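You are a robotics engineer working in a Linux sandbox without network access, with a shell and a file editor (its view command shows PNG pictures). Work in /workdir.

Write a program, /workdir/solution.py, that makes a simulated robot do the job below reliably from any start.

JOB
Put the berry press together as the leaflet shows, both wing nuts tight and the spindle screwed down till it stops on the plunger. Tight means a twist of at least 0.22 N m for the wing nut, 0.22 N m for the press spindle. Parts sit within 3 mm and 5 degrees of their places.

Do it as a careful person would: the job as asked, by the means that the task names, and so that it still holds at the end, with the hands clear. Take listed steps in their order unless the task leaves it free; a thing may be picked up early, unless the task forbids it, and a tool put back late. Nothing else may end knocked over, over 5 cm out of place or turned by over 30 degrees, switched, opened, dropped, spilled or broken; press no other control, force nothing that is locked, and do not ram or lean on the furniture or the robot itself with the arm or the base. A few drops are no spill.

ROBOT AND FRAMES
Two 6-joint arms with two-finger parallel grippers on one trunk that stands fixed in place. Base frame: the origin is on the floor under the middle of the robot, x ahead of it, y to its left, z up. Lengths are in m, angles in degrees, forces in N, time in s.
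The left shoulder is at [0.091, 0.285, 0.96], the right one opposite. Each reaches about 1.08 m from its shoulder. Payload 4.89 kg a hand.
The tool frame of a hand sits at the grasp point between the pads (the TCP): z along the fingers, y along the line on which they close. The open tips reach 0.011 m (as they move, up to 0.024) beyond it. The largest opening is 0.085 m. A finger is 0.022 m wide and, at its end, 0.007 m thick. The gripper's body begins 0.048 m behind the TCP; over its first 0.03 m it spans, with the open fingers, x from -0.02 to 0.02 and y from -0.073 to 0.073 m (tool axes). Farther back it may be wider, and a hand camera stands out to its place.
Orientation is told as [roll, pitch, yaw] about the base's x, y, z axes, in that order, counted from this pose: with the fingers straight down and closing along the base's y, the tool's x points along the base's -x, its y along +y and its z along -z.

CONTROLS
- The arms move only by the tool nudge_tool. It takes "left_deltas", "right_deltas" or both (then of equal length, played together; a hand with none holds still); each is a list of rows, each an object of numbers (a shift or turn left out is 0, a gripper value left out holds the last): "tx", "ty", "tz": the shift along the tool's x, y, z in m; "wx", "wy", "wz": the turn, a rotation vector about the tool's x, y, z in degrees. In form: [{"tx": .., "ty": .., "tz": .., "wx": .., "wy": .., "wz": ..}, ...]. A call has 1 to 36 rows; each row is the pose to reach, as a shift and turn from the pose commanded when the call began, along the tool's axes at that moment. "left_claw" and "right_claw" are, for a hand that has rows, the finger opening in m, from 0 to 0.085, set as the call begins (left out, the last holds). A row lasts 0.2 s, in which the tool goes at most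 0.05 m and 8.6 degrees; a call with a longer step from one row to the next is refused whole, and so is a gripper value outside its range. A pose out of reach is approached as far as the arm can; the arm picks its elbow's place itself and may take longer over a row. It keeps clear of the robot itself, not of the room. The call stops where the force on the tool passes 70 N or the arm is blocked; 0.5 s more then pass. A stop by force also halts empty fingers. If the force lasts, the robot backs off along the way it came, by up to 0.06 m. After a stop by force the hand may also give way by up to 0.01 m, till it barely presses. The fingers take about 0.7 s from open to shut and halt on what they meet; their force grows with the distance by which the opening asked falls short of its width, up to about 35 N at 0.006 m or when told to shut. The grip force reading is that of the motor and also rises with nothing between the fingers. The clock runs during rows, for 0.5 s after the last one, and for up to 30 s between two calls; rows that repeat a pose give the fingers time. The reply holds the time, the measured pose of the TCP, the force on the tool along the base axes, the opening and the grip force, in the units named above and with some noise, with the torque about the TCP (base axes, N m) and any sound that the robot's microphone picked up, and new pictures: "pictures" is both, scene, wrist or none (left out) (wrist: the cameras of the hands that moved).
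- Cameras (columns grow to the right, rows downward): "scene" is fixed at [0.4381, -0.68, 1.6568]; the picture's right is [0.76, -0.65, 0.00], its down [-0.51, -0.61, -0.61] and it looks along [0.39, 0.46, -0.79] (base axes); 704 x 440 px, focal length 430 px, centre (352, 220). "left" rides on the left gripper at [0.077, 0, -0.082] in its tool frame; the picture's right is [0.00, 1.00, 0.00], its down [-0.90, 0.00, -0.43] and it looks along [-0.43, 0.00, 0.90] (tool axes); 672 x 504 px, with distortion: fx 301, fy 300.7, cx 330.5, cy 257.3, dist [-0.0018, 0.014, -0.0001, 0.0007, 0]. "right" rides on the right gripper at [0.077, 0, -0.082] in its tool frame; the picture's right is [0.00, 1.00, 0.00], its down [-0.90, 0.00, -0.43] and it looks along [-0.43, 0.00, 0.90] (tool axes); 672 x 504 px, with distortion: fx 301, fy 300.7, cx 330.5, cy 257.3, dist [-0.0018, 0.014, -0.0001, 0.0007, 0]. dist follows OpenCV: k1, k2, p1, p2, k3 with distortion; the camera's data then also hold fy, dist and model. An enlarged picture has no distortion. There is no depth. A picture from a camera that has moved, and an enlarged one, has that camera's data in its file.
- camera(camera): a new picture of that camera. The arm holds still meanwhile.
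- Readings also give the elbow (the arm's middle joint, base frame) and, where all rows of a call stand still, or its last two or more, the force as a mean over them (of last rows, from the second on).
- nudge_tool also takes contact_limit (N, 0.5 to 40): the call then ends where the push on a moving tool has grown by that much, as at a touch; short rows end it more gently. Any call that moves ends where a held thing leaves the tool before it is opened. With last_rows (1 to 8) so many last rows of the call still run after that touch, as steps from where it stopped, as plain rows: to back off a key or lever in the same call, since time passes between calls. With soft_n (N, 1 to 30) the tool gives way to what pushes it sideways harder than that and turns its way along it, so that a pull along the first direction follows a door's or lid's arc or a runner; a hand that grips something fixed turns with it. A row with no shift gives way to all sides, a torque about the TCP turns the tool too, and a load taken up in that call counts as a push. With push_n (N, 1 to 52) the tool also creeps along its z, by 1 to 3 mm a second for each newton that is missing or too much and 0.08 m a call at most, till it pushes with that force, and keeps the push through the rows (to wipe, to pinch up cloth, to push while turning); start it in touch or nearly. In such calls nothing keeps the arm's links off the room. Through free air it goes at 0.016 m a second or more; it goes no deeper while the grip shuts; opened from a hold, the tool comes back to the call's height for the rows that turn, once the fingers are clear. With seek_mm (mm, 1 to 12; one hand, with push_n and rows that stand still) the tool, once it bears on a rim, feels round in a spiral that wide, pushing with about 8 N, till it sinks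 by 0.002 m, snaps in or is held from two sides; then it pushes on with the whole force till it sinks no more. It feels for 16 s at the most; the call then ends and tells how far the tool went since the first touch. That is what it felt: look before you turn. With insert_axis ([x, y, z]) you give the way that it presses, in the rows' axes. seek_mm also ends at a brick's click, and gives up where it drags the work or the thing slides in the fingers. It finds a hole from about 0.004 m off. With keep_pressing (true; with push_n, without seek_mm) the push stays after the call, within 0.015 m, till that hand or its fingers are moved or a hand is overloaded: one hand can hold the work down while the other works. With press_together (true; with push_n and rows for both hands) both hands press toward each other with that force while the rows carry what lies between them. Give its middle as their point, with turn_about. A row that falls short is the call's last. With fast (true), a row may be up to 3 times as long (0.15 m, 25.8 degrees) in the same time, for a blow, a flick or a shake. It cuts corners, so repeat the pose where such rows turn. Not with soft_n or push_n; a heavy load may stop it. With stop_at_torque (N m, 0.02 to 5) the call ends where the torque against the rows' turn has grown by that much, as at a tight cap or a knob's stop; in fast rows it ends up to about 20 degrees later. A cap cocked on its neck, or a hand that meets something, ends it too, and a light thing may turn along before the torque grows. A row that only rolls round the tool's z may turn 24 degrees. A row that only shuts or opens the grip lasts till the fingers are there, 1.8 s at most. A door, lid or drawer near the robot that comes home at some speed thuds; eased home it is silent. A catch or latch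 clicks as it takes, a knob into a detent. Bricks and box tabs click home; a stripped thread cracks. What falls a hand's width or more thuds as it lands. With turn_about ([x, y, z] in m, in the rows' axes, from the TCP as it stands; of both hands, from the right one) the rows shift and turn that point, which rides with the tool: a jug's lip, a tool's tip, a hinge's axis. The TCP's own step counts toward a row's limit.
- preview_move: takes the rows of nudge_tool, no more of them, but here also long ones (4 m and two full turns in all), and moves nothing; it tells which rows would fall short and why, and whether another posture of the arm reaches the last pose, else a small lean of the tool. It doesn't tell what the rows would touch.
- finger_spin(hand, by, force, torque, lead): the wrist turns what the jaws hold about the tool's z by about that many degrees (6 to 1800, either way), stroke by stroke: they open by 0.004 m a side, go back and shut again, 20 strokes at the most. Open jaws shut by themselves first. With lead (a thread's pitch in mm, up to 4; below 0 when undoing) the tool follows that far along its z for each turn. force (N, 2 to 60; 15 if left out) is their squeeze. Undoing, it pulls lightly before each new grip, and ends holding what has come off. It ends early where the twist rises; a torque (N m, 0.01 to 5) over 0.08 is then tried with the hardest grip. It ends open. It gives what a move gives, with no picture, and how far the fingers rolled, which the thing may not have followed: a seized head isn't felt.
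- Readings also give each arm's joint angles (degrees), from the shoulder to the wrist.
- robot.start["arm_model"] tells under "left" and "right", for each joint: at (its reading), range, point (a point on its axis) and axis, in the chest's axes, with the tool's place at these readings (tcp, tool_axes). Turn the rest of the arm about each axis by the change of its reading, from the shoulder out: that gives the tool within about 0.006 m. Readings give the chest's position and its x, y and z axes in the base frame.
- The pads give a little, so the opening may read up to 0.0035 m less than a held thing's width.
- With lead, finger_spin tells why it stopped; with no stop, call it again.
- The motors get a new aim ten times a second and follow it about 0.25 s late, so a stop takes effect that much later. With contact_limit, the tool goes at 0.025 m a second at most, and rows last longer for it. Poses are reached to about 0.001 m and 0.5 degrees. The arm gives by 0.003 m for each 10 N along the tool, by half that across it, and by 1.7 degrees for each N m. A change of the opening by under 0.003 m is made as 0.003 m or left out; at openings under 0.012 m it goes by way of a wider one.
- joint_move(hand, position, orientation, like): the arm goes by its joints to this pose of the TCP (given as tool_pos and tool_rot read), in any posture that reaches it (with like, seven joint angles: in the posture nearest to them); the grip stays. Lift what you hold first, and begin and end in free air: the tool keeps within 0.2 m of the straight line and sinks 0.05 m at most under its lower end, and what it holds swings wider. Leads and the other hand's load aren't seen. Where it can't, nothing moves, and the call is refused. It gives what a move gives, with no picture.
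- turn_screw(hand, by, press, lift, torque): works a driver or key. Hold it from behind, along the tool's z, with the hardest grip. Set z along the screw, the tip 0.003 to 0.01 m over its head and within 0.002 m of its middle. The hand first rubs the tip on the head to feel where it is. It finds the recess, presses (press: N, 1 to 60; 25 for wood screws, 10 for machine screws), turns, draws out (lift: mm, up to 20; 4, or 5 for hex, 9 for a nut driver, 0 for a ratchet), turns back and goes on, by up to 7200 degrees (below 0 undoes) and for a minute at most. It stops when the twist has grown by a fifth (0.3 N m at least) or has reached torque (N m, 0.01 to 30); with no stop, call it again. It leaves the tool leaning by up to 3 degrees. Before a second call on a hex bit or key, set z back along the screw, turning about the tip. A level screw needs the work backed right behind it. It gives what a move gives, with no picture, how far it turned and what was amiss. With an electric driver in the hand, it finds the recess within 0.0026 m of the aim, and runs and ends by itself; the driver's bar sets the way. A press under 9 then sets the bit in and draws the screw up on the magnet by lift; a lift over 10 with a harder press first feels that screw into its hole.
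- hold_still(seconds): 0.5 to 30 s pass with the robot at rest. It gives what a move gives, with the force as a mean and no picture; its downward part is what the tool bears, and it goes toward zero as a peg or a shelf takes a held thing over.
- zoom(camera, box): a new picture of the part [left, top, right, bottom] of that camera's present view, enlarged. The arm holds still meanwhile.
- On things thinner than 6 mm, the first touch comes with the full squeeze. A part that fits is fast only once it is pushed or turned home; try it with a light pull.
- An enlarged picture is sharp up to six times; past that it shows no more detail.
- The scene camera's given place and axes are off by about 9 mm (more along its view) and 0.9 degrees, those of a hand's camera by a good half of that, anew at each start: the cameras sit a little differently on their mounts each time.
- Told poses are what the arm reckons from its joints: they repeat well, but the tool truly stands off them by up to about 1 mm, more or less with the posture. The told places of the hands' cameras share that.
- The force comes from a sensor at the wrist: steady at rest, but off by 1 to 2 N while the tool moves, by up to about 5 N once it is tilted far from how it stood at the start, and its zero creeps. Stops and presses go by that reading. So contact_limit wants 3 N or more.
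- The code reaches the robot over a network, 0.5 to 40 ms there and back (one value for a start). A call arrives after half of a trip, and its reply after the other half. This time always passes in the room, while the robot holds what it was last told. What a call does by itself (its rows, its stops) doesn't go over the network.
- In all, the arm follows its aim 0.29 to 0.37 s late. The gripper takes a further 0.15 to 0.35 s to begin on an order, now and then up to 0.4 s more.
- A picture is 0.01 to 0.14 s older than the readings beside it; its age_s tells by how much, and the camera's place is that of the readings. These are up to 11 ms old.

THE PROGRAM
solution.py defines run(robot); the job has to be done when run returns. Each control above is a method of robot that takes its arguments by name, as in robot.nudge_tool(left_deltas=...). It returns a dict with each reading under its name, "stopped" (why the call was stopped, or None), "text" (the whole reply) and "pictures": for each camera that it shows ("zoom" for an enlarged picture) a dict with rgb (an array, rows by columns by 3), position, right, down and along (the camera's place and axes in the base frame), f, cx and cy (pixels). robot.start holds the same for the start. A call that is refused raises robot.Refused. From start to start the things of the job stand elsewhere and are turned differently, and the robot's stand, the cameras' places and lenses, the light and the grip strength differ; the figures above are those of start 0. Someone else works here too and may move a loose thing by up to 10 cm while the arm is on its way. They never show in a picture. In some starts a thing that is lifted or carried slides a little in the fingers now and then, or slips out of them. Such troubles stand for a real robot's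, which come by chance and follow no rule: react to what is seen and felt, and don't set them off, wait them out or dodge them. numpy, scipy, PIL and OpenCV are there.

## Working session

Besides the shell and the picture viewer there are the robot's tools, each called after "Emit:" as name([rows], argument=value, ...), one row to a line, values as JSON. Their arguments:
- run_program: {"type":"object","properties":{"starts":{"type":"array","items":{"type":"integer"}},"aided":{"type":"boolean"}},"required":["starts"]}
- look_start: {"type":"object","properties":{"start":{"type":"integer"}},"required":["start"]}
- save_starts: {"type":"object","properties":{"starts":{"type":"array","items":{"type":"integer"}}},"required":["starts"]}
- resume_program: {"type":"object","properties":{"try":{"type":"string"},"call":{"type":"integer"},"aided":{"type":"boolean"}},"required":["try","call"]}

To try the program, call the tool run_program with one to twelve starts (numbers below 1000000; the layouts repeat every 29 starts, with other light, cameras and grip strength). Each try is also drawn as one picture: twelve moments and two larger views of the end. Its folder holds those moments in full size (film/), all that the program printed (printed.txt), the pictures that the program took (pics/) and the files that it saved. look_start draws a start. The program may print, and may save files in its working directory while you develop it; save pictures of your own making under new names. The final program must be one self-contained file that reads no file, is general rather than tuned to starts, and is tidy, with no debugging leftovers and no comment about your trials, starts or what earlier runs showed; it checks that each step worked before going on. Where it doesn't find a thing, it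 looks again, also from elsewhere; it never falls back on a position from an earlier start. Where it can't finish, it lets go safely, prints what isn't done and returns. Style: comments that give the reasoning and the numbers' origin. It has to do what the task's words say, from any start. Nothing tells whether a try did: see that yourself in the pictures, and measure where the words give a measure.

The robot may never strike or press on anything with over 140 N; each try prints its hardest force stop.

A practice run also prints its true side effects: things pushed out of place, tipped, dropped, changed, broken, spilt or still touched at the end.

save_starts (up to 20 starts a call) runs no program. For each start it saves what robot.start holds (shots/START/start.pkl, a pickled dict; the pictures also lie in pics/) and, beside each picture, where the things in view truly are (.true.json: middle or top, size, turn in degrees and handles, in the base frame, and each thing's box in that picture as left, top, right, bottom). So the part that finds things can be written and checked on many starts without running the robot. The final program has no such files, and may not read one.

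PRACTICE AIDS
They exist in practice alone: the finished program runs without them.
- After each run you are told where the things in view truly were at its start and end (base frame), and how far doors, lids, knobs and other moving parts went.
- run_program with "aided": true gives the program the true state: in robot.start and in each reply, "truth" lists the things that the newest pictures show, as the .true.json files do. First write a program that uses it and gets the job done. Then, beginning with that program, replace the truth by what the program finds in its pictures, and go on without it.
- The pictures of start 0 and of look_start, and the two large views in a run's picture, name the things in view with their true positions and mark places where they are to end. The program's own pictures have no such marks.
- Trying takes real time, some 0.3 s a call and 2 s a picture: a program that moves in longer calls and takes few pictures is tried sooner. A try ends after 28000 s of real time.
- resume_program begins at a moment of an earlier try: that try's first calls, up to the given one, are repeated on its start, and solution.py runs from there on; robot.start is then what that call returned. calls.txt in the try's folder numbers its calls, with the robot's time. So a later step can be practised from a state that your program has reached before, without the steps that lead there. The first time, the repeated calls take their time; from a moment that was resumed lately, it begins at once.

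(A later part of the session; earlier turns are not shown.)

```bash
NUT_GRIPS = [Grip((0, 0, 6), yaw, 2 * NUT_RADIUS, 3, spare=6) for yaw in (0, 180)]
HUB_GRIPS = [Grip((0, 0, 87), yaw, 22, 7, spare=8) for yaw in (0, 180)]
SPINDLE_GRIPS = HUB_GRIPS + [Grip((0, 0, 87), yaw, 22, 7, tilt)
                             for yaw in (22, -22, 158, 202) for tilt in tilts(10, 15, 20, 25, 30)[1:]]
STANDING_GRIPS = {
    'stave': STAVE_EDGES + STAVE_FACES, 'hoop': HOOP_GRIPS, 'plunger': PLUNGER_GRIPS, 'crossbar': BAR_GRIPS,
    'spindle': SPINDLE_GRIPS,
    'wing nut': [low_grip(pose(2 * MM * UP), yaw, 2 * NUT_RADIUS, tilt, spare=6)
                 for yaw in (0, 180) for tilt in tilts(15, 30)] +
                [Grip((0, 0, WING_TIP), yaw, NUT_SPAN, 8, tilt, cost=2)
                 for yaw in (90, -90) for tilt in tilts(15, 30, 45)]}

# Where a part can be held however it lies: the point between the pads, the line along which they close, the width.
# For the nut these are its barrel and the pairs of opposite sides of its outline.
HOLDS = {
    'stave': [((0, 0, z), line, width) for z in (14, 32, 50, 68, 86) for line, width in ((X, 12), (Y, 22))],
    'hoop': [(57.5 * toward(a) + 7.5 * UP, toward(a), 23) for a in range(0, 360, 20)],
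    'plunger': [((0, 0, z), toward(a), 37.6) for z in (45, 70, 95) for a in range(0, 180, 15)],
    'crossbar': [((x, 0, 7), Y, 30) for x in (0, 35, -35)] + [((x, 0, 7), UP, BAR_HEIGHT) for x in (30, -30)] +
                [((0, 0, 21), toward(a), 28) for a in range(0, 180, 30)],
    'spindle': [((0, 0, z), toward(a), width) for z, width in ((48, 13), (62, 13), (85, 22)) for a in range(0, 180, 15)],
    'wing nut': [((0, 0, 6), Y, 2 * NUT_RADIUS), ((0, 0, WING_TIP), X, NUT_SPAN), ((0, 0, 11.7), UP, 23.5)] +
                [((side * x, 0, z), (side * across, 0, along), width) for side in (1, -1)
                 for x, z, across, along, width in ((0.5, 15.5, -0.914, 0.407, 40.3), (-3, 14, -0.656, 0.755, 36.3))]}


def any_grips(kind, T, table):
    """Grips from above on a part in any pose, at the ten holds that lie most level; deep and wide ones cost least."""
    grips = []
    for at, line, width in sorted(HOLDS[kind], key=lambda hold: round(abs(T[2, :3] @ hold[1]), 2))[:10]:
        point, line = carry(T, np.array(at) * MM), T[:3, :3] @ line
        if abs(line[2]) > 0.65:
            break
        # A nut rolls into place between level pads, and may turn between them to a narrower width.
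        line, least = (unit(line * [1, 1, 0]), 10) if kind == 'wing nut' else (line, None)
        up = unit(UP - line * line[2])
        depths = {min(depth, (point[2] - table) / MM) for depth in (12, 9, 6, 3)}
        for depth in depths:
            frame = inv(T) @ pose(point - depth * MM * up, np.array([cross(line, up), line, up]).T)
            cost = max(depths) - depth + 5 * abs(line[2])
            grips += [low_grip(frame, yaw, width, tilt, spare=spare, least=least, cost=cost + 3 * (4 - spare))
                      for yaw, tilt, spare in product((0, 180), tilts(15, 30, 45, 55), (4, 2))]
    part = [(SOLIDS[kind], np.eye(4))]
    return [grip for grip in grips if least_gap(carry(grip.pose, hand_skin(round(grip.opening / MM))), 0, part) > 0.7 * MM]


# ------------------------------------------------------------------------------------------------ handling

# How far a part is lifted to clear its holder, and from how high it is set into one: a slot is 18 mm deep, the
# spindle's block 36 mm.
LIFTS = {'stave': 28 * MM, 'spindle': 42 * MM, 'hoop': 20 * MM, 'plunger': 20 * MM, 'crossbar': 20 * MM,
         'wing nut': 20 * MM}
# Where a part is tried if it bears on a rim: two rings, spaced by about the play that the fits have.
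PECKS = [0 * X] + [r * MM * toward(a + turn) for r, turn in ((1.3, 0), (2.5, 30)) for a in (0, 180, 60, 240, 120, 300)]

Move = namedtuple('Move', 'arm name grip goal drop')        # the part is lowered into its goal from `drop` above it


class Hands(Eyes):
    """Taking, carrying and setting down."""

    def __init__(self, robot):
        super().__init__(robot)
        self.slots = []                         # the poses of the staves in the racks
        self.move = None                        # the move under way
        self.origin = None                      # where its part can be put back, from being lifted till being seated
        self.held = None                        # the tool's pose in the frame of the part that it holds
        self.missed = []                        # tool poses at which a grip has failed: others are tried first

    def ease(self, arm, T, grip, rise, ignore):
        """How much room (mm) the open hand has at a pose and on its way there; None if it can't work there."""
        poses = [T, backed(T, 20 * MM), backed(T)]
        if not all(arm.reaches(S) for S in poses + [shifted(T, rise * UP)]):
            return None
        if self.gap(arm, T, grip.opening, ignore=[ignore]) < 0.5 * MM:
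            return None
        gap = min(self.gap(arm, S, grip.opening, ignore=(ignore, 'table')) for S in poses)
        failures = sum(abs(T - S).max() < 0.03 for S in self.missed)
        return None if gap < 1.5 * MM else min(gap / MM, 10) - abs(arm.posture(T)[1]) / 100 - 6 * failures

    def takes(self, arm, name, start, grips):
        """The grips that can take a part at `start`, each with its worth, the best first."""
        rooms = [(self.ease(arm, start @ grip.pose, grip, LIFTS[kind_of(name)], name), grip) for grip in grips]
        return sorted(((room - grip.cost, grip) for room, grip in rooms if room is not None), key=first, reverse=True)

    def plan(self, arm, name, takes, goals, drop):
        """The move that leaves the most room where the part is taken and where it is put, or None."""
        best = (-np.inf, None)
        for worth, grip in takes:
            for goal in goals if worth + 9.5 > best[0] else ():
                room = self.ease(arm, goal @ grip.pose, grip, drop, name)
                if room is not None:
                    best = max(best, (worth + room, Move(arm, name, grip, goal, drop)), key=first)
        return best[1]

    def clear_spots(self, name, radius, arms):
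        """A few places on the table with `radius` free round them, the handiest for the given arms first."""
        room, edge, cells = (a[::5, ::5] for a in (self.room(name), self.room(*self.things), MAP + self.table * UP))
        cost = np.max([flat_distance(cells, arm.base) for arm in arms], 0) + flat_distance(cells, self.middle(name)) / 8
        # A small thing may skid 30 mm when a grip fails, so room is worth a longer way, most of all at the edge.
        cost -= 1.5 * np.minimum(room - radius, 30 * MM) + 3 * np.minimum(edge - radius, 45 * MM)
        chosen, fit = [], (room > radius) & (edge > max(radius, 50 * MM))
        for p in cells[fit][cost[fit].argsort()]:
            if all(flat_distance(p, q) > 60 * MM for q in chosen):
                chosen.append(p)
                if len(chosen) == 14:
                    break
        return chosen

    def places(self, arm, name, posture):
        """The places where a part can be put down in a posture, each as a list of poses turned all round."""
        solids, kind, stands = self.things[name][0], kind_of(name), posture[2, 2] > 0.99
        if stands and kind == 'spindle':
            return [all_round(shifted(self.at('block'), SPINDLE_FOOT * MM * UP))]
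        corners = carry(posture, corners_of(solids))
        posture = shifted(posture, -carry(posture, middle_of(solids)) * [1, 1, 0] - corners[:, 2].min() * UP)
        radius = flat_distance(carry(posture, corners_of(solids)), 0 * X).max() + 10 * MM
        spots = [[T @ posture for T in all_round(pose(p))] for p in self.clear_spots(name, radius, (arm, self.right))]
        if stands and kind == 'stave':
            rest = self.others(name, 'table', 'rack 0', 'rack 1')
            empty = [T for T in self.slots if least_gap(carry(T, skin(solids)), 0, rest) > 8 * MM]
            spots = [all_round(T, 180) for T in sorted(empty, key=lambda T: flat_distance(T[:3, 3], self.right.base))] + spots
        return spots

    def ways(self, name, start):
        """Sets of grips for a part at `start`, each with a posture to put it down in: standing if that can be done."""
        kind = kind_of(name)
        if start[2, 2] > 0.99:
            yield STANDING_GRIPS[kind], np.eye(4)
        lies = kind == 'wing nut' and abs(start[2, 2]) < 0.2 and start[2, 3] < self.table + (NUT_RADIUS + 3) * MM
        grips = any_grips(kind, start, self.table)
        if kind != 'wing nut':
            yield grips, np.eye(4)
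        elif lies:
            yield nut_raises(start), np.eye(4)
        else:
            yield grips, NUT_LYING
        if start[2, 2] <= 0.99:
            yield grips, start

    def moves(self, name, start, wanted=lambda T: True):
        """The moves that take a part from `start` to a wanted pose on the table, the handiest first."""
        for grips, posture in self.ways(name, start):
            grips = [grip for grip in grips if (posture @ grip.pose)[2, 2] < -0.2]       # fingers downward at the goal
            for arm in (self.right, self.left):
                takes = self.takes(arm, name, start, grips)[:40]
                for goals in self.places(arm, name, posture) if takes else ():
                    goals = list(filter(wanted, goals))
                    while move := self.plan(arm, name, takes, goals, LIFTS[kind_of(name)]):
                        yield move
                        goals = [T for T in goals if T is not move.goal]

    def take(self, move, lift=True):
        """Grips a part and lifts it."""
        (arm, name, grip, *_), self.move = move, move
        log('TAKE', arm.side, name, show(self.at(name)), '->', show(move.goal), 'grip', show(grip.pose), grip.opening)  #dev
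        self.missed.append(self.at(name) @ grip.pose)
        if not self.travel(arm, backed(self.missed[-1]), grip.opening):
            raise Trouble(f'there is no free way to the {kind_of(name)}')
        if not self.refit(arm, name, 2.5 * MM, FLAT, least=0.3):
            raise Trouble(f'the {kind_of(name)} is no longer there')
        pick = self.at(name) @ grip.pose
        arm.move(backed(pick, 20 * MM))
        if not arm.move(pick, contact_limit=6) and np.linalg.norm((arm.pose - pick)[:3, 3]) > 2 * MM:
            raise Trouble(f'the fingers met something at the {kind_of(name)}')
        if grip.feels:
            # The pads have to reach right down: feel for the table, then rise by what they lengthen as they shut.
            arm.move(shifted(pick, -6 * MM * UP), shift=1.5 * MM, contact_limit=4)
            longer = (tip_reach(grip.width) - tip_reach(arm.width)) * -pick[2, 2]
            arm.move(shifted(pick, (arm.pose[2, 3] - pick[2, 3] + longer + 0.2 * MM) * UP))
        arm.claw(0)
        self.check_grip()
        self.held = inv(self.at(name)) @ arm.pose
        if lift:
            guard = {'contact_limit': 12} if name in self.fallen else {}    # it may be caught under something
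            if not arm.move(shifted(arm.aim, LIFTS[kind_of(name)] * UP), shift=15 * MM, **guard):
                raise Trouble(f'the {kind_of(name)} could not be lifted')
            self.origin = self.at(name)
            self.check_grip()
        self.missed.pop()
        self.in_hand(GRIPPED)

    def check_grip(self):
        if not self.move.grip.holds(self.move.arm):
            raise Trouble(f'the {kind_of(self.move.name)} is not in the fingers')

    def in_hand(self, doubt, slides=(0,)):
        """Measures how the part sits in the fingers; it may have slid out of them by any of the `slides` (mm)."""
        (arm, name, *_), held = self.move, self.held
        solids, others = self.things[name][0], self.others(name, 'table', 'block')
        view = self.close_up(arm, solids, arm.pose @ inv(held), 10 * MM)

        def edges_of(v, tool):
            points, tangents = visible_edges(v, solids, tool @ inv(held), others)
            return carry(inv(held), points), tangents @ held[:3, :3]

        fits = [fit_edges([view], edges_of, backed(arm.pose, -slide * MM), doubt, arm.pose[:3, :3], 1.2 * MM)
                for slide in slides]
        # Each millimetre of slide has to be paid for by a slightly better fit.
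        tool, quality, _ = fits[np.argmax([fit[1] - 0.006 * slide for fit, slide in zip(fits, slides)])]
        log('in hand', name, view.n, show(inv(arm.pose) @ tool), *[round(f[1], 2) for f in fits])  #dev
        if quality > 0.3:
            self.held = held @ inv(tool) @ arm.pose

    def bring(self, goal):
        """Carries the held part to a pose in free air and lines it up there."""
        arm, name, *_ = self.move
        solids, _ = self.things.pop(name)
        try:
            if not self.travel(arm, goal @ self.held, load=carry(inv(self.held), skin(solids))):
                raise Trouble(f'there is no free way for the {kind_of(name)}')
        finally:
            self.place(name, arm.pose @ inv(self.held))
        self.check_grip()
        self.in_hand(CARRIED, range(0, 9, 2))
        arm.settle(goal @ self.held)

    def lower(self, goal):
        """Lowers the held part till something bears it; tells how far short of the goal that was."""
        arm, T = self.move.arm, goal @ self.held
        arm.move(shifted(T, -2.5 * MM * UP), contact_limit=9)
        log('short %.1f' % ((arm.pose - T)[2, 3] * 1000))  #dev
        self.place(self.move.name, arm.pose @ inv(self.held))
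        self.check_grip()
        return (arm.pose - T)[2, 3]

    def seat(self, goal, drop, slack):
        """Sets the held part into its place; if it stops more than `slack` short, it is lifted and tried beside."""
        arm, name, *_ = self.move
        self.bring(shifted(goal, drop * UP))
        short = None
        for offset in PECKS:
            if short is not None:
                arm.move(shifted(arm.aim, 3 * MM * UP))
                arm.settle(shifted(goal, offset + (short + 3 * MM) * UP) @ self.held)
            short = self.lower(shifted(goal, offset))
            if short < slack:
                self.place(name, shifted(goal, offset))
                self.origin = None
                return
        arm.move(shifted(goal, drop * UP) @ self.held, shift=15 * MM)
        raise Trouble(f'the {kind_of(name)} would not go into its place')

    def let_go(self, opening):
        arm = self.move.arm
        arm.claw(opening)
        self.held = self.origin = None
        if arm.reaches(backed(arm.aim)):
            arm.move(backed(arm.aim), shift=15 * MM)

    def transfer(self, move, slack):
        """Takes a part to its goal, lets go of it and looks whether it stays there."""
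        self.take(move)
        self.seat(move.goal, move.drop, slack)
        self.let_go(move.grip.opening)
        if self.refit(move.arm, move.name, 2.5 * MM, ROLLING, least=0.3) and move.goal[2, 2] > 0.99:
            self.fallen.pop(move.name, None)
        elif move.name in self.fallen or kind_of(move.name) != 'wing nut':  # `sight` knows how a nut tips over
            self.fallen[move.name] = move.goal
        self.move = None

    def empty_hand(self):
        """After a mishap: a part that is still in the fingers goes back to where it came from."""
        if self.move is None:
            return
        arm, name, grip, goal, _ = self.move
        if self.held is not None or kind_of(name) == 'stave':
            self.fallen[name] = goal
        if self.origin is not None and grip.holds(arm):
            self.fallen[name] = self.origin
            try:
                self.seat(self.origin, LIFTS[kind_of(name)], np.inf)
            except Trouble:                                 # then it is set on whatever is under it
                if grip.holds(arm):
                    arm.move(shifted(arm.aim, (self.table - arm.aim[2, 3]) * UP), contact_limit=6)
        self.let_go(max(grip.opening, arm.width))
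        self.move = None

    def prepare(self, name, plan_for):
        """Moves a part about the table till `plan_for` its pose finds a move that builds it in; gives that move."""
        solids = self.things[name][0]
        ready = lambda T: T[2, 2] > 0.99 and plan_for(T)
        last_move = lambda T: next(self.moves(name, T, ready), None)
        searches = (last_move, lambda T: next((m for m in islice(self.moves(name, T), 120) if last_move(m.goal)), None),
                    lambda T: next(self.moves(name, T), None) if name in self.fallen else None)
        for _ in range(8):
            self.locate(name)
            starts = [self.at(name)]
            if move := ready(starts[0]):
                return move
            if kind_of(name) == 'stave' and starts[0][2, 2] < 0.8:
                starts.append(turned_over(solids, starts[0]))
            for search, T in product(searches, starts):
                if move := search(T):
                    self.place(name, T)
                    self.transfer(move, 14 * MM)            # a stave on the rim of a slot would be 18 mm short
                    break
            else:
                raise Trouble(f'the {kind_of(name)} lies where no hand can take it')
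        raise Trouble(f'the {kind_of(name)} could not be brought to hand')

E
python - <<'E'
exec(open('/workdir/dev/ed.py').read())
sub('p6','''    def others(self, *names):''','''    def place(self, name, T):
        self.things[name] = (self.things[name][0] if name in self.things else SOLIDS[kind_of(name)], T)

    def middle(self, name):
        solids, T = self.things[name]
        return carry(T, middle_of(solids))

    def others(self, *names):''')
sub('p6','0.085','WIDE_OPEN',99)
sub('p5','np.clip(claw, 0, 0.085)','np.clip(claw, 0, WIDE_OPEN)')
sub('p5','ROLL_LIMIT = 168 ','WIDE_OPEN = 85 * MM\nROLL_LIMIT = 168 ')
sub('p2','RACK = [block','PAN_INSIDE = [rod(108, PAN_FLOOR, 57)]\nRACK = [block')
sub('p1','''        low, high = local + (radii + least)[:, None], local - (radii + least)[:, None]
''','''        low, high = local + (radii + least)[:, None], local - (radii + least)[:, None]
''')
sub('p1','''    least = 30 * MM
''','''    least, radii = 30 * MM, np.broadcast_to(radii, len(points))
''')
E
```

```text
(no output)
```

```bash
cd /workdir; ls; ls src dev; wc -l src/*; cat src/p0_dev.py; cat src/p1*.py
```

```text
dev
pics
runs
shots
solution.py
src
src_b1
src_b2
src_old
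start0
v
dev:
base.py
build.py
dr.py
dry.py
ed.py
ef.py
f1.py
f2.py
g1.py
g2.py
g3.py
g4.py
g5.py
lay.py
lg.sh
m.py
ov.py
rp.py
s1.py
s2.py
sfm.py
sheet.py
sim.py
sv.py
t.py
t1.py
t2.py
t3.py
t4.py
t5.py
t6.py
tr.py
u1.py
u2.py
u3.py
u4.py
x1.py
x2.py
x3.py
x_drop.py
xr.py

src:
p0_dev.py
p1_geo.py
p2_parts.py
p3_view.py
p4_map.py
p5_arm.py
p6_bench.py
p7_hand.py
p8_job.py
    40 src/p0_dev.py
   232 src/p1_geo.py
    78 src/p2_parts.py
   193 src/p3_view.py
   192 src/p4_map.py
   184 src/p5_arm.py
   242 src/p6_bench.py
   538 src/p7_hand.py
   401 src/p8_job.py
  2100 total
import pickle, time  #dev
T0 = time.time(); NPIC = [0]  #dev
def log(*a):  #dev
    np.set_printoptions(precision=2, suppress=True, linewidth=200)  #dev
    with open('log.txt', 'a') as f: print(*a, file=f)  #dev
def show(T): return np.r_[T[:3, 3] * 1000, rotvec(T)].round(1)  #dev
def log_arm(arm, T, claw, options):  #dev
    r = arm.reply  #dev
    log('  ', arm.side[0], '#%d' % arm.robot.n, 't%.0f' % r['t'], (arm.pose[:3, 3] * 1000).round(1), 'err', ((arm.pose - T)[:3, 3] * 1000).round(1), rotvec(arm.pose @ inv(T)).round(1), 'F', arm.force.round(1), 'Tz %.3f' % arm.torque[2], 'w %.1f' % (arm.width * 1000), '' if claw is None else 'c%.0f' % (claw * 1000), options or '', (r['stopped'] or '').split(';')[0].split(': ')[-1], r.get('sound', ''))  #dev
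def keep(arm, picture, view):  #dev
    NPIC[0] += 1; view.n = NPIC[0]  #dev
    p = {k: v for k, v in picture.items() if k != 'rgb'}  #dev
    p.update(jpg=cv2.imencode('.jpg', picture['rgb'][:, :, ::-1], [1, 97, cv2.IMWRITE_JPEG_SAMPLING_FACTOR, cv2.IMWRITE_JPEG_SAMPLING_FACTOR_444])[1], tool=arm.pose, width=arm.width, mount=arm.mount, wood=arm.wood, side=arm.side)  #dev
    with open('views.pkl', 'ab') as f: pickle.dump(p, f)  #dev
import traceback, base64  #dev
STATE = None  #dev
class Counted:  #dev
    def __init__(self, robot): self.r, self.n, self.start, self.Refused = robot, 0, robot.start, robot.Refused  #dev
    def __getattr__(self, k):  #dev
        def f(**a):  #dev
            self.n += 1; r = getattr(self.r, k)(**a)  #dev
            self.truth = r.get('truth') or []  #dev
            if r.get('truth'): pickle.dump((self.n, NPIC[0] + 1, r['truth']), open('truth.pkl', 'ab'))  #dev
            return r  #dev
        return f  #dev
def skip(job, robot, k):  #dev
    models = dict(PAN=PAN, RACK=RACK, HOOP=HOOP, PLUNGER=PLUNGER, BAR=BAR, NUT=NUT, SPINDLE=SPINDLE, STAVE=STAVE, SPINDLE_BLOCK=SPINDLE_BLOCK)  #dev
    arms = dict(left=job.left, right=job.right)  #dev
    if STATE:  #dev
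        st = pickle.loads(base64.b64decode(STATE))  #dev
        if k < st['k']: return True  #dev
        if k == st['k']:  #dev
            robot.n = st['n']; job.__dict__.update(st['job']); job.busy = arms[st['busy']]  #dev
            def mk(d): s = Solid.__new__(Solid); s.__dict__.update(d); return s  #dev
            job.things = {n: (models[s] if isinstance(s, str) else [mk(d) for d in s], T) for n, (s, T) in st['things'].items()}  #dev
            for n, a in arms.items(): a.__dict__.update(st[n])  #dev
    st = dict(k=k, n=robot.n, busy=job.busy.side, job={a: b for a, b in job.__dict__.items() if a not in ('left', 'right', 'busy', 'things')},  #dev
              things={n: (next((m for m in models if models[m] is s), None) or [d.__dict__ for d in s], T) for n, (s, T) in job.things.items()},  #dev
              **{n: {a: b for a, b in arm.__dict__.items() if a not in ('robot', 'reply')} for n, arm in arms.items()})  #dev
    pickle.dump(st, open(f'state{k}.pkl', 'wb')); log('STEP', k, 'call', robot.n, 'real %.0f' % (time.time() - T0))  #dev
"""Assembles the berry press in the leaflet's order: staves, top hoop, plunger, crossbar, wing nuts, spindle.

All parts are found with the hand cameras: first by colour, then by fitting a solid model of the part to its
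edges. The right hand builds; the left hand brings it what lies beyond its reach. Units are m, N and degrees.
"""
from collections import namedtuple
from functools import lru_cache
from itertools import islice, product
from operator import itemgetter

import cv2
import numpy as np
from scipy.optimize import least_squares
from scipy.sparse.csgraph import dijkstra
from scipy.spatial.transform import Rotation

MM = 0.001
X, Y, UP = np.eye(3)
first = itemgetter(0)


class Trouble(Exception):
    """A step has failed; it is tried again once the hand is empty and the scene has been looked at afresh."""


# ------------------------------------------------------------------------------------------------ poses and solids

def unit(v):
    return v / (np.linalg.norm(v, axis=-1, keepdims=True) + 1e-12)


def cross(a, b):
    """For two single vectors this is many times quicker than numpy's."""
    return np.array([a[1] * b[2] - a[2] * b[1], a[2] * b[0] - a[0] * b[2], a[0] * b[1] - a[1] * b[0]])


def wrap(angle, period=360.0):
    return (angle + period / 2) % period - period / 2


def pose(at=(0, 0, 0), turn=(0, 0, 0)):
    """A 4 x 4 pose from a place and a rotation vector or matrix."""
    T = np.eye(4)
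    T[:3, :3] = turn if np.ndim(turn) == 2 else Rotation.from_rotvec(turn, degrees=True).as_matrix()
    T[:3, 3] = at
    return T


def spin(angle):
    return pose(turn=angle * UP)


def shifted(T, by):
    return pose(T[:3, 3] + by, T[:3, :3])


def inv(T):
    return pose(-T[:3, :3].T @ T[:3, 3], T[:3, :3].T)


def carry(T, points):
    return np.asarray(points) @ T[:3, :3].T + T[:3, 3]


def rotvec(T):
    return Rotation.from_matrix(T[:3, :3]).as_rotvec(degrees=True)


def bearing(v):
    return np.degrees(np.arctan2(v[1], v[0]))


def toward(angle):
    return np.array([np.cos(np.radians(angle)), np.sin(np.radians(angle)), 0.0])


def angle_between(a, b):
    return np.degrees(np.arccos(np.clip(unit(a) @ unit(b), -1, 1)))


def flat_distance(a, b):
    return np.linalg.norm(np.asarray(a)[..., :2] - np.asarray(b)[..., :2], axis=-1)


def upright(T):
    return pose(T[:3, 3], bearing(T[:3, 0]) * UP)


def backed(T, by=40 * MM):
    return T @ pose([0, 0, -by])


def all_round(T, step=30):
    return [T @ spin(a) for a in range(0, 360, step)]


def lattice(low, high, cell):
    return np.stack(np.meshgrid(*(np.arange(a, b, cell) for a, b in zip(low, high)), indexing='ij'), -1)


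DOWN = pose(turn=180 * Y)                                   # the tool at roll, pitch and yaw 0
ALONG_X = pose(turn=np.array([Y, UP, X]).T)                 # lays a prism along x; its outline is then (y, z)
ALONG_Y = pose(turn=np.array([X, UP, -Y]).T)                # lays a prism along y; its outline is then (x, z)


class Solid:
    """A convex prism, given in mm. It yields the edges that a camera sees, hides what is behind it and is an obstacle.

    With `taper` its top is smaller than its foot by these factors. A bore only lends its two rims to the picture;
    `hole` is the radius about the z axis within which it is empty.
    """

    def __init__(self, outline, low, high, place=np.eye(4), bore=False, taper=1.0, hole=0.0):
        flat = np.array(outline, float) * MM
        sides = np.roll(flat, -1, 0) - flat
        if sides[0, 0] * sides[1, 1] < sides[0, 1] * sides[1, 0]:
            flat = flat[::-1]
        n = len(flat)
        foot, top = np.c_[flat, np.full(n, low * MM)], np.c_[flat * taper, np.full(n, high * MM)]
        normals = np.vstack([unit(np.cross(np.roll(foot, -1, 0) - foot, top - foot) / MM ** 2), -UP, UP])
        edges = []                                          # rows: point, direction, the two faces, is it a crease
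        for i in range(n):
            j = (i + 1) % n
            lines = [(foot[i], foot[j], n, 1), (top[i], top[j], n + 1, 1)]
            for a, b, other, crease in lines + ([] if bore else [(foot[j], top[j], j, n < 12)]):
                count = int(np.clip(np.linalg.norm(b - a) / (1.5 * MM), 1, 14 + np.linalg.norm(b - a) / (12 * MM)))
                edges += [np.r_[a + (b - a) * (k + .5) / count, unit(b - a), i, other, crease] for k in range(count)]
        edges = np.array(edges)
        self.bore, self.hole = bore, hole * MM
        self.corners = carry(place, np.vstack([foot, top]))
        self.normals = normals @ place[:3, :3].T
        self.offsets = (self.corners @ self.normals.T).max(0)
        self.points, self.tangents = carry(place, edges[:, :3]), edges[:, 3:6] @ place[:3, :3].T
        self.faces, self.crease = edges[:, 6:8].astype(int), edges[:, 8] > 0
        self.low, self.high = self.corners.min(0), self.corners.max(0)

    def edges(self, eye):
        """Points and directions of the creases and the outline that face the eye."""
        front = (self.normals @ eye - self.offsets > 0)[self.faces]
        keep = front[:, 1] if self.bore else np.where(self.crease, front.any(1), front[:, 0] != front[:, 1])
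        return self.points[keep], self.tangents[keep]

    def hides(self, points, eye, grow):
        """Whether the line from each point to the eye passes through the solid, grown by `grow`."""
        start = points @ self.normals.T - self.offsets - grow
        end = self.normals @ eye - self.offsets - grow
        cut = start / np.where(abs(start - end) < 1e-12, 1e-12, start - end)
        enter = np.where(start > 0, np.where(end > 0, 2.0, cut), 0.0).max(1)
        leave = np.where((start <= 0) & (end > 0), cut, 1.0).min(1)
        if self.hole:                                       # the line is farthest from the axis at one of its ends
            ends = [points + share[:, None] * (eye - points) for share in (enter, leave)]
            return (enter < leave) & (np.maximum(*(np.hypot(p[:, 0], p[:, 1]) for p in ends)) > self.hole - grow)
        return enter < leave

    def gap(self, points):
        gaps = (points @ self.normals.T - self.offsets).max(1)
        return np.maximum(gaps, self.hole - np.hypot(points[:, 0], points[:, 1])) if self.hole else gaps


def block(x, y, z, **more):
    """A box; a single number is a full size about zero, a pair a range."""
    (x0, x1), (y0, y1), (z0, z1) = (r if np.ndim(r) else (-r / 2, r / 2) for r in (x, y, z))
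    return Solid([(x0, y0), (x1, y0), (x1, y1), (x0, y1)], z0, z1, **more)


def rod(radius, low, high, x=0.0, **more):
    count = 24 if radius < 10 else 48 if radius < 50 else 72
    a = np.arange(count) * 2 * np.pi / count
    return Solid(np.c_[x + radius * np.cos(a), radius * np.sin(a)], low, high, **more)


def corners_of(solids):
    return np.vstack([solid.corners for solid in solids])


def middle_of(solids):
    return (corners_of(solids).min(0) + corners_of(solids).max(0)) / 2


def radius_of(solids):
    return np.linalg.norm(corners_of(solids) - middle_of(solids), axis=1).max()


def turned_over(solids, T):
    return T @ pose(middle_of(solids), 180 * X) @ pose(-middle_of(solids))


def within(solids, points):
    return np.any([solid.gap(points) < -0.5 * MM for solid in solids if not solid.bore], 0)


def filling(solids, count):
    """So many points spread through some solids."""
    corners = corners_of(solids)
    points = np.random.default_rng(0).uniform(corners.min(0), corners.max(0), (50 * count, 3))
    return points[within(solids, points)][:count]


def skin(solids, spacing=5 * MM):
    """Points all over some solids, for clearance checks."""
    points = []
    for solid in solids:
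        grid = lattice(solid.low + MM, solid.high, 2 * spacing).reshape(-1, 3)
        points += [solid.corners, solid.points, grid[abs(solid.gap(grid) + spacing) < spacing]]
    points = np.vstack(points)
    return points[np.unique(np.round(points / spacing), axis=0, return_index=True)[1]]


def hidden(points, eye, things, grow):
    """Which points lie behind any of the things, given as pairs of solids and pose."""
    out = np.zeros(len(points), bool)
    for solids, T in things:
        local, local_eye = carry(inv(T), points), carry(inv(T), eye)
        for solid in solids:
            if not solid.bore:
                out |= solid.hides(local, local_eye, grow)
    return out


def least_gap(points, radii, things):
    """The smallest gap between some balls and the things; gaps over 30 mm all count the same."""
    least, radii = 30 * MM, np.broadcast_to(radii, len(points))
    for solids, T in things:
        local = carry(inv(T), points)
        low, high = local + (radii + least)[:, None], local - (radii + least)[:, None]
        for solid in solids:
            near = ((low > solid.low) & (high < solid.high)).all(1)
            if near.any() and not solid.bore:
                least = min(least, (solid.gap(local[near]) - radii[near]).min())
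    return least
```

```bash
cd /workdir; cat src/p2*.py src/p3*.py
```

```text
# ------------------------------------------------------------------------------------------------ the parts
# Sizes in mm, triangulated from hand camera pictures. A part's frame lies in the middle of its underside.

POST_X = 97                         # the posts, and the crossbar's holes, from the middle
RING_TOP, PAN_FLOOR, SHOULDER, POST_TOP = 62, 40, 180, 209          # heights over the table
PAN_RADIUS, SOCKET_RADIUS = 118, 56.6
RACK_FLOOR, RACK_TOP, SLOT_PITCH = 8, 26, 38
STAVE_LENGTH, HOOP_HEIGHT, PLUNGER_HEIGHT, SPINDLE_LENGTH = 100, 15, 116, 96
BAR_HEIGHT, BOSS_TOP = 14, 26
NUT_RADIUS, NUT_SPAN, WING_TIP = 9, 44, 16.8

WING = [(8, 2.5), (17.9, 7.8), (22, 16.8), (19.3, 23.5), (12, 22.6), (7.7, 13.5)]
POSTS = [rod(r, low, high, x=side * POST_X) for side in (1, -1)
         for r, low, high in ((8, PAN_FLOOR, SHOULDER), (4, SHOULDER, POST_TOP))]
POST_END = [rod(4, SHOULDER + BAR_HEIGHT, POST_TOP - 1.5), rod(4, POST_TOP - 1.5, POST_TOP, taper=0.75)]
PAN = [rod(PAN_RADIUS, 0, PAN_FLOOR), block(20, (-148, -110), (10, 50)), rod(PAN_RADIUS, PAN_FLOOR, 57, hole=112),
       rod(70, PAN_FLOOR, RING_TOP, hole=46)] + POSTS
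PAN_INSIDE = [rod(108, PAN_FLOOR, 57)]
RACK = [block(5 * SLOT_PITCH + 39, 40, (0, RACK_TOP)), block(5 * SLOT_PITCH + 68, 50, (0, RACK_FLOOR))]
HOOP = [rod(69, 0, HOOP_HEIGHT, hole=46), rod(46, 0, HOOP_HEIGHT, bore=True)]
PLUNGER = [rod(43.6, 0, 15.5), rod(18.8, 15.5, PLUNGER_HEIGHT - 5), rod(19.9, PLUNGER_HEIGHT - 5, PLUNGER_HEIGHT)]
BAR = [block(228, 30, (0, BAR_HEIGHT)), rod(14, BAR_HEIGHT, BOSS_TOP)] + \
      [rod(5, 0, BAR_HEIGHT, x=side * POST_X, bore=True) for side in (1, -1)]
NUT = [rod(NUT_RADIUS, 0, 12.6), rod(4.3, 0, 12.6, bore=True)] + \
      [Solid(np.array(WING) * [side, 1], -2.5, 2.5, place=ALONG_Y) for side in (1, -1)]
NUT_LYING = pose([0, 12 * MM, NUT_RADIUS * MM], 90 * X)     # on its barrel, with its middle over the origin
HANDLE = pose([0, 0, (SPINDLE_LENGTH - 9) * MM]) @ ALONG_X
SPINDLE = [rod(5.5, 0, 33), rod(6.5, 33, SPINDLE_LENGTH - 22.5), rod(11, SPINDLE_LENGTH - 22.5, SPINDLE_LENGTH),
           rod(4.4, -22, 22, place=HANDLE), rod(7.5, 22, 46, place=HANDLE), rod(7.5, -46, -22, place=HANDLE)]
SPINDLE_FOOT = 9                    # the spindle's tip over the table as it stands in its block
SPINDLE_BLOCK = [block(52, 52, (0, 45))]


def stave(place=np.eye(4)):
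    """Both ends are chamfered alike, so either may be the foot."""
    return [block(8, 18, (0, 3), place=place, taper=(12 / 8, 22 / 18)),
            block(12, 22, (3, STAVE_LENGTH - 3), place=place),
            block(12, 22, (STAVE_LENGTH - 3, STAVE_LENGTH), place=place, taper=(8 / 12, 18 / 22))]


def slot(k):
    return pose([(k - 2.5) * SLOT_PITCH * MM, 0, RACK_FLOOR * MM])


def socket(k):
    return spin(30 * k) @ pose([SOCKET_RADIUS * MM, 0, PAN_FLOOR * MM])


STAVE = stave()
SOLIDS = {'stave': STAVE, 'hoop': HOOP, 'plunger': PLUNGER, 'crossbar': BAR, 'wing nut': NUT, 'spindle': SPINDLE}
FULL_RACK = RACK + [solid for k in range(6) for solid in stave(slot(k))]


def kind_of(name):
    return name.rstrip(' 0123456789')


def tip_reach(opening):
    """How far the fingertips reach beyond the TCP: they swing on links of 57 mm."""
    return 24 * MM - 57 * MM * (1 - np.cos(np.arcsin(max(opening / 2 - 5 * MM, 0) / (57 * MM))))


@lru_cache(maxsize=None)
def gripper(opening_mm):
    """The hand in its tool frame: pads, pad carriers, links, palm, body, cable box and camera."""
    half, tip = opening_mm / 2, tip_reach(opening_mm * MM) / MM
    elbow = min(61 + half / 2, 74)
    solids = []
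    for side in (1, -1):
        link = np.array([(half, tip - 38), (half + 14, tip - 38), (half + 27, tip - 44), (elbow, -64), (elbow, -76),
                         (6, -88)]) * [side, 1]
        solids += [block(22, sorted((side * half, side * (half + 7))), (tip - 38, tip)),
                   block(19, sorted((side * (half + 7), side * (half + 14))), (tip - 45, tip - 7)),
                   Solid(cv2.convexHull(link.astype('f4'))[:, 0], -19, 19, place=ALONG_X)]
    return solids + [block(40, 86, (-100, -48)), rod(38, -190, -98), block((-56, -30), 36, (-124, -84)),
                     block((62, 101), 32, (-121, -85))]


# ------------------------------------------------------------------------------------------------ seeing

MOUNT_DOUBT = [4 * MM, 4 * MM, 9 * MM, 0.6, 0.6, 0.6]       # how far a camera may sit off its told place


class View:
    """One picture of a hand camera, with the hand that shows in it."""

    def __init__(self, picture, hand, mount, wood=None):
        self.rgb, self.hand, self.wood = picture['rgb'], hand, wood
        axes = Rotation.from_matrix(np.array([picture[k] for k in ('right', 'down', 'along')]).T).as_matrix()
        self.told = pose(picture['position'], axes)
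        self.focal = np.array([picture['f'], picture.get('fy', picture['f'])])
        self.centre = np.array([picture['cx'], picture['cy']]) - 0.5    # told from the pixel's corner
        self.lens = np.array(picture.get('dist', np.zeros(5)), float)
        # In logarithms, brightness and colour cast are mere offsets.
        logs = np.log(cv2.GaussianBlur(self.rgb.astype('f4'), (0, 0), 0.9) + 6)
        self.colour = np.dstack([logs[..., 0] - logs[..., 1], logs[..., 1] - logs[..., 2], logs[..., 1]])
        self.remount(mount)

    def remount(self, mount):
        """Takes the camera's true seat (shift and turn in its own axes) into account."""
        self.pose = self.told @ pose(mount[:3], mount[3:])
        self.eye = self.pose[:3, 3]

    def pixels(self, points):
        local = (points - self.eye) @ self.pose[:3, :3]
        depth = np.maximum(local[..., 2], 1e-3)
        x, y = np.clip(local[..., 0] / depth, -3, 3), np.clip(local[..., 1] / depth, -3, 3)
        k1, k2, p1, p2, _ = self.lens
        r2 = x * x + y * y
        gain = 1 + k1 * r2 + k2 * r2 * r2
        return np.stack([x * gain + 2 * p1 * x * y + p2 * (r2 + 2 * x * x),
                         y * gain + 2 * p2 * x * y + p1 * (r2 + 2 * y * y)], -1) * self.focal + self.centre

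    def inside(self, pixels):
        return ((pixels > 4) & (pixels < np.array(self.rgb.shape[1::-1]) - 5)).all(-1)

    def pixel_size(self, point):
        return np.linalg.norm(point - self.eye) / self.focal[0]

    def across(self, points, tangents):
        """Where edges lie in the picture, and the direction across them."""
        at = self.pixels(points)
        along = unit(self.pixels(points + 1e-4 * tangents) - at)
        return at, np.stack([along[..., 1], -along[..., 0]], -1)

    def tone(self, name):
        """0 to 1 for each pixel: table, red paint, bare metal or oak, told by how its hue differs from the table's."""
        red, yellow = (self.colour[..., :2] - self.wood).transpose(2, 0, 1)
        ramp = lambda value, low, high: np.clip((value - low) / (high - low), 0, 1)
        if name == 'table':
            return ramp(-np.hypot(red, yellow / 1.8), -0.12, -0.06)
        if name == 'red':
            return ramp(red, 0.35, 0.55)
        if name == 'metal':
            return ramp(-yellow, 0.08, 0.18) * ramp(-red, -0.03, 0.04)
        return ramp(red - 0.3 * yellow, 0.025, 0.075) * ramp(yellow, -0.27, -0.17) * ramp(yellow / 2 - red, -0.3, -0.2)


def sample(image, pixels):
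    pixels = pixels.astype('f4')
    return cv2.remap(image, pixels[..., 0], pixels[..., 1], cv2.INTER_LINEAR, borderMode=cv2.BORDER_REPLICATE)


def visible_edges(view, solids, T, others=()):
    """The edges of a part at pose T that show in a view, in the part's frame."""
    eye = carry(inv(T), view.eye)
    points, tangents = (np.vstack(a) for a in zip(*(s.edges(eye) for s in solids)))
    keep = ~hidden(points + 0.5 * MM * unit(eye - points), eye, [(solids, np.eye(4))], -0.1 * MM)
    points, tangents = points[keep], tangents[keep]
    world = carry(T, points)
    keep = view.inside(view.pixels(world)) & ~hidden(world, view.eye, [view.hand, *others], 1 * MM)
    return points[keep], tangents[keep]


def contrast(change, signed):
    """The size of a step in colour across an edge; if `signed`, only a red that is brighter on its right counts."""
    return np.maximum(-change @ [1, 0, 1], 0) if signed else np.linalg.norm(change * [1.5, 1.5, 1], axis=-1)


def seek_edges(view, points, tangents, reach, signed):
    """Looks across each expected edge, `reach` pixels either way, for the clearest step in colour."""
    at, normal = view.across(points, tangents)
    along = np.stack([-normal[:, 1], normal[:, 0]], -1)
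    steps = np.arange(-np.ceil(reach) - 1.5, np.ceil(reach) + 1.6, 0.5)
    line = at[:, None] + steps[:, None] * normal[:, None]
    profile = sum(sample(view.colour, line + k * along[:, None]) for k in (-2, 0, 2)) / 3
    slope = contrast(profile[:, 2:] - profile[:, :-2], signed)
    steps = steps[1:-1]
    peak = (slope[:, 1:-1] >= slope[:, :-2]) & (slope[:, 1:-1] > slope[:, 2:])
    merit = np.where(peak, np.sqrt(slope[:, 1:-1]) * np.exp(-0.5 * (steps[1:-1] / reach) ** 2), 0)
    best, rows = merit.argmax(1) + 1, np.arange(len(at))
    before, top, after = (slope[rows, best + k] for k in (-1, 0, 1))
    offset = steps[best] + 0.25 * (before - after) / np.minimum(before - 2 * top + after, -1e-9)
    # The grain of the picture makes slopes of up to about 0.012 a pixel.
    return at + normal * offset[:, None], normal, (merit.max(1) > 0) & (top > 0.015)


def nudged(T, step, axes):
    """T shifted and turned about its own origin by six numbers that count along `axes`."""
    return pose(T[:3, 3] + axes @ step[:3], pose(turn=axes @ step[3:6])[:3, :3] @ T[:3, :3])


def fit_edges(views, edges_of, guess, doubt, axes=np.eye(3), reach=2 * MM, mount=None, signed=False):
    """Fits a pose to the pictures; `doubt` is how far each of its six numbers may be off (0: it is known).

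    With `mount`, the camera's seat is fitted along with it. Gives the pose, the share of the expected edges that
    were found within a pixel of their place, and the seat.
    """
    doubt = np.r_[doubt, np.zeros(6) if mount is None else MOUNT_DOUBT]
    free = np.flatnonzero(doubt)

    def unpack(z):
        step = np.zeros(12)
        step[free] = z * doubt[free]
        if mount is not None:
            for view in views:
                view.remount(mount + step[6:])
        return nudged(guess, step, axes), step[6:]

    def misses(z):
        T, _ = unpack(z)
        return np.concatenate([((view.pixels(carry(T, points)) - found) * normal).sum(1)
                               for view, points, found, normal in matches])

    z = np.zeros(len(free))
    for share in (1, 0.6, 0.35, 0.2, 0):
        T, _ = unpack(z)
        matches, weights, widths, expected = [], [], [], 0
        for view in views:
            points, tangents = edges_of(view, T)
            if len(points) < 10:
                continue
            size = view.pixel_size(carry(T, points.mean(0)))
            pixels = max(2.5, share * reach / size)
            found, normal, clear = seek_edges(view, carry(T, points), tangents @ T[:3, :3].T, pixels, signed)
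            matches.append((view, points[clear], found[clear], normal[clear]))
            # Neighbouring points share their errors: a picture is worth some 30 readings, good to 0.15 mm each.
            weights += [30 / len(points) / max(0.15 * MM / size, 0.4) ** 2] * clear.sum()
            widths += [pixels / 3] * clear.sum()
            expected += len(points)
        if len(weights) < 20:
            return guess, 0.0, mount
        miss = misses(z)
        slopes = np.array([(misses(z + 0.01 * e) - miss) / 0.01 for e in np.eye(len(z))]).T
        step = np.zeros(len(z))
        for _ in range(5):                                  # least squares that heed far-off points less and less
            weighted = slopes.T * weights / (1 + ((miss + slopes @ step) / widths) ** 2)
            step = -np.linalg.solve(weighted @ slopes + np.eye(len(z)), weighted @ miss + z)
        z = z + step
    quality = (abs(misses(z)) < 1.3).sum() / expected
    T, step = unpack(z)
    return T, quality, None if mount is None else mount + step


def scan_edges(views, edges_of, guesses, shifts, signed=False):
    """Tries each guess at each shift and gives the pose whose edges lie best on those of the pictures."""
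    grid = np.linalg.norm(shifts[1] - shifts[0])
    scores = np.zeros((len(guesses), len(shifts)))
    for view in views:
        blur = max(0.8, 0.45 * grid / view.pixel_size(guesses[0][:3, 3]))
        soft = cv2.GaussianBlur(view.colour, (0, 0), blur)
        for i, T in enumerate(guesses):
            points, tangents = edges_of(view, T)
            if len(points) < 10:
                continue
            pick = slice(None, None, 1 + len(points) // 250)
            points = carry(T, points[pick])
            _, normal = view.across(points, tangents[pick] @ T[:3, :3].T)
            at, span = view.pixels(points + shifts[:, None]), normal * 1.3 * blur
            step = contrast(sample(soft, at + span) - sample(soft, at - span), signed)
            scores[i] += (step / (step + 0.15)).mean(1)         # a faint edge counts nearly as much as a strong one
    i, j = np.unravel_index(scores.argmax(), scores.shape)
    return shifted(guesses[i], shifts[j])


def square(span, step, a=X, b=Y):
    ticks = np.arange(-round(span / step), round(span / step) + 1) * step
    return np.array([s * a + t * b for s in ticks for t in ticks])


def ring_edges(view, T, others=(), posts=POSTS):
    """The top edges of the pan's twelve-sided ring of sockets: the sharpest mark that the pan has."""
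    lines = [((a, t * a, RING_TOP), side * Y) for a, side in ((46.15, 1), (48.3, -1), (64.95, 1), (68.1, -1))
             for t in np.linspace(-.2, .2, 5)]
    lines += [((r, side * 12.8, RING_TOP), -side * X) for r in (54, 57, 60) for side in (1, -1)]
    points, tangents = (np.vstack([carry(spin(30 * k), a) for k in range(12)]) for a in zip(*lines))
    world = carry(T, points * MM)
    keep = view.inside(view.pixels(world)) & ~hidden(world, view.eye, [view.hand, (posts, T), *others], 1 * MM)
    return points[keep] * MM, tangents[keep]
```

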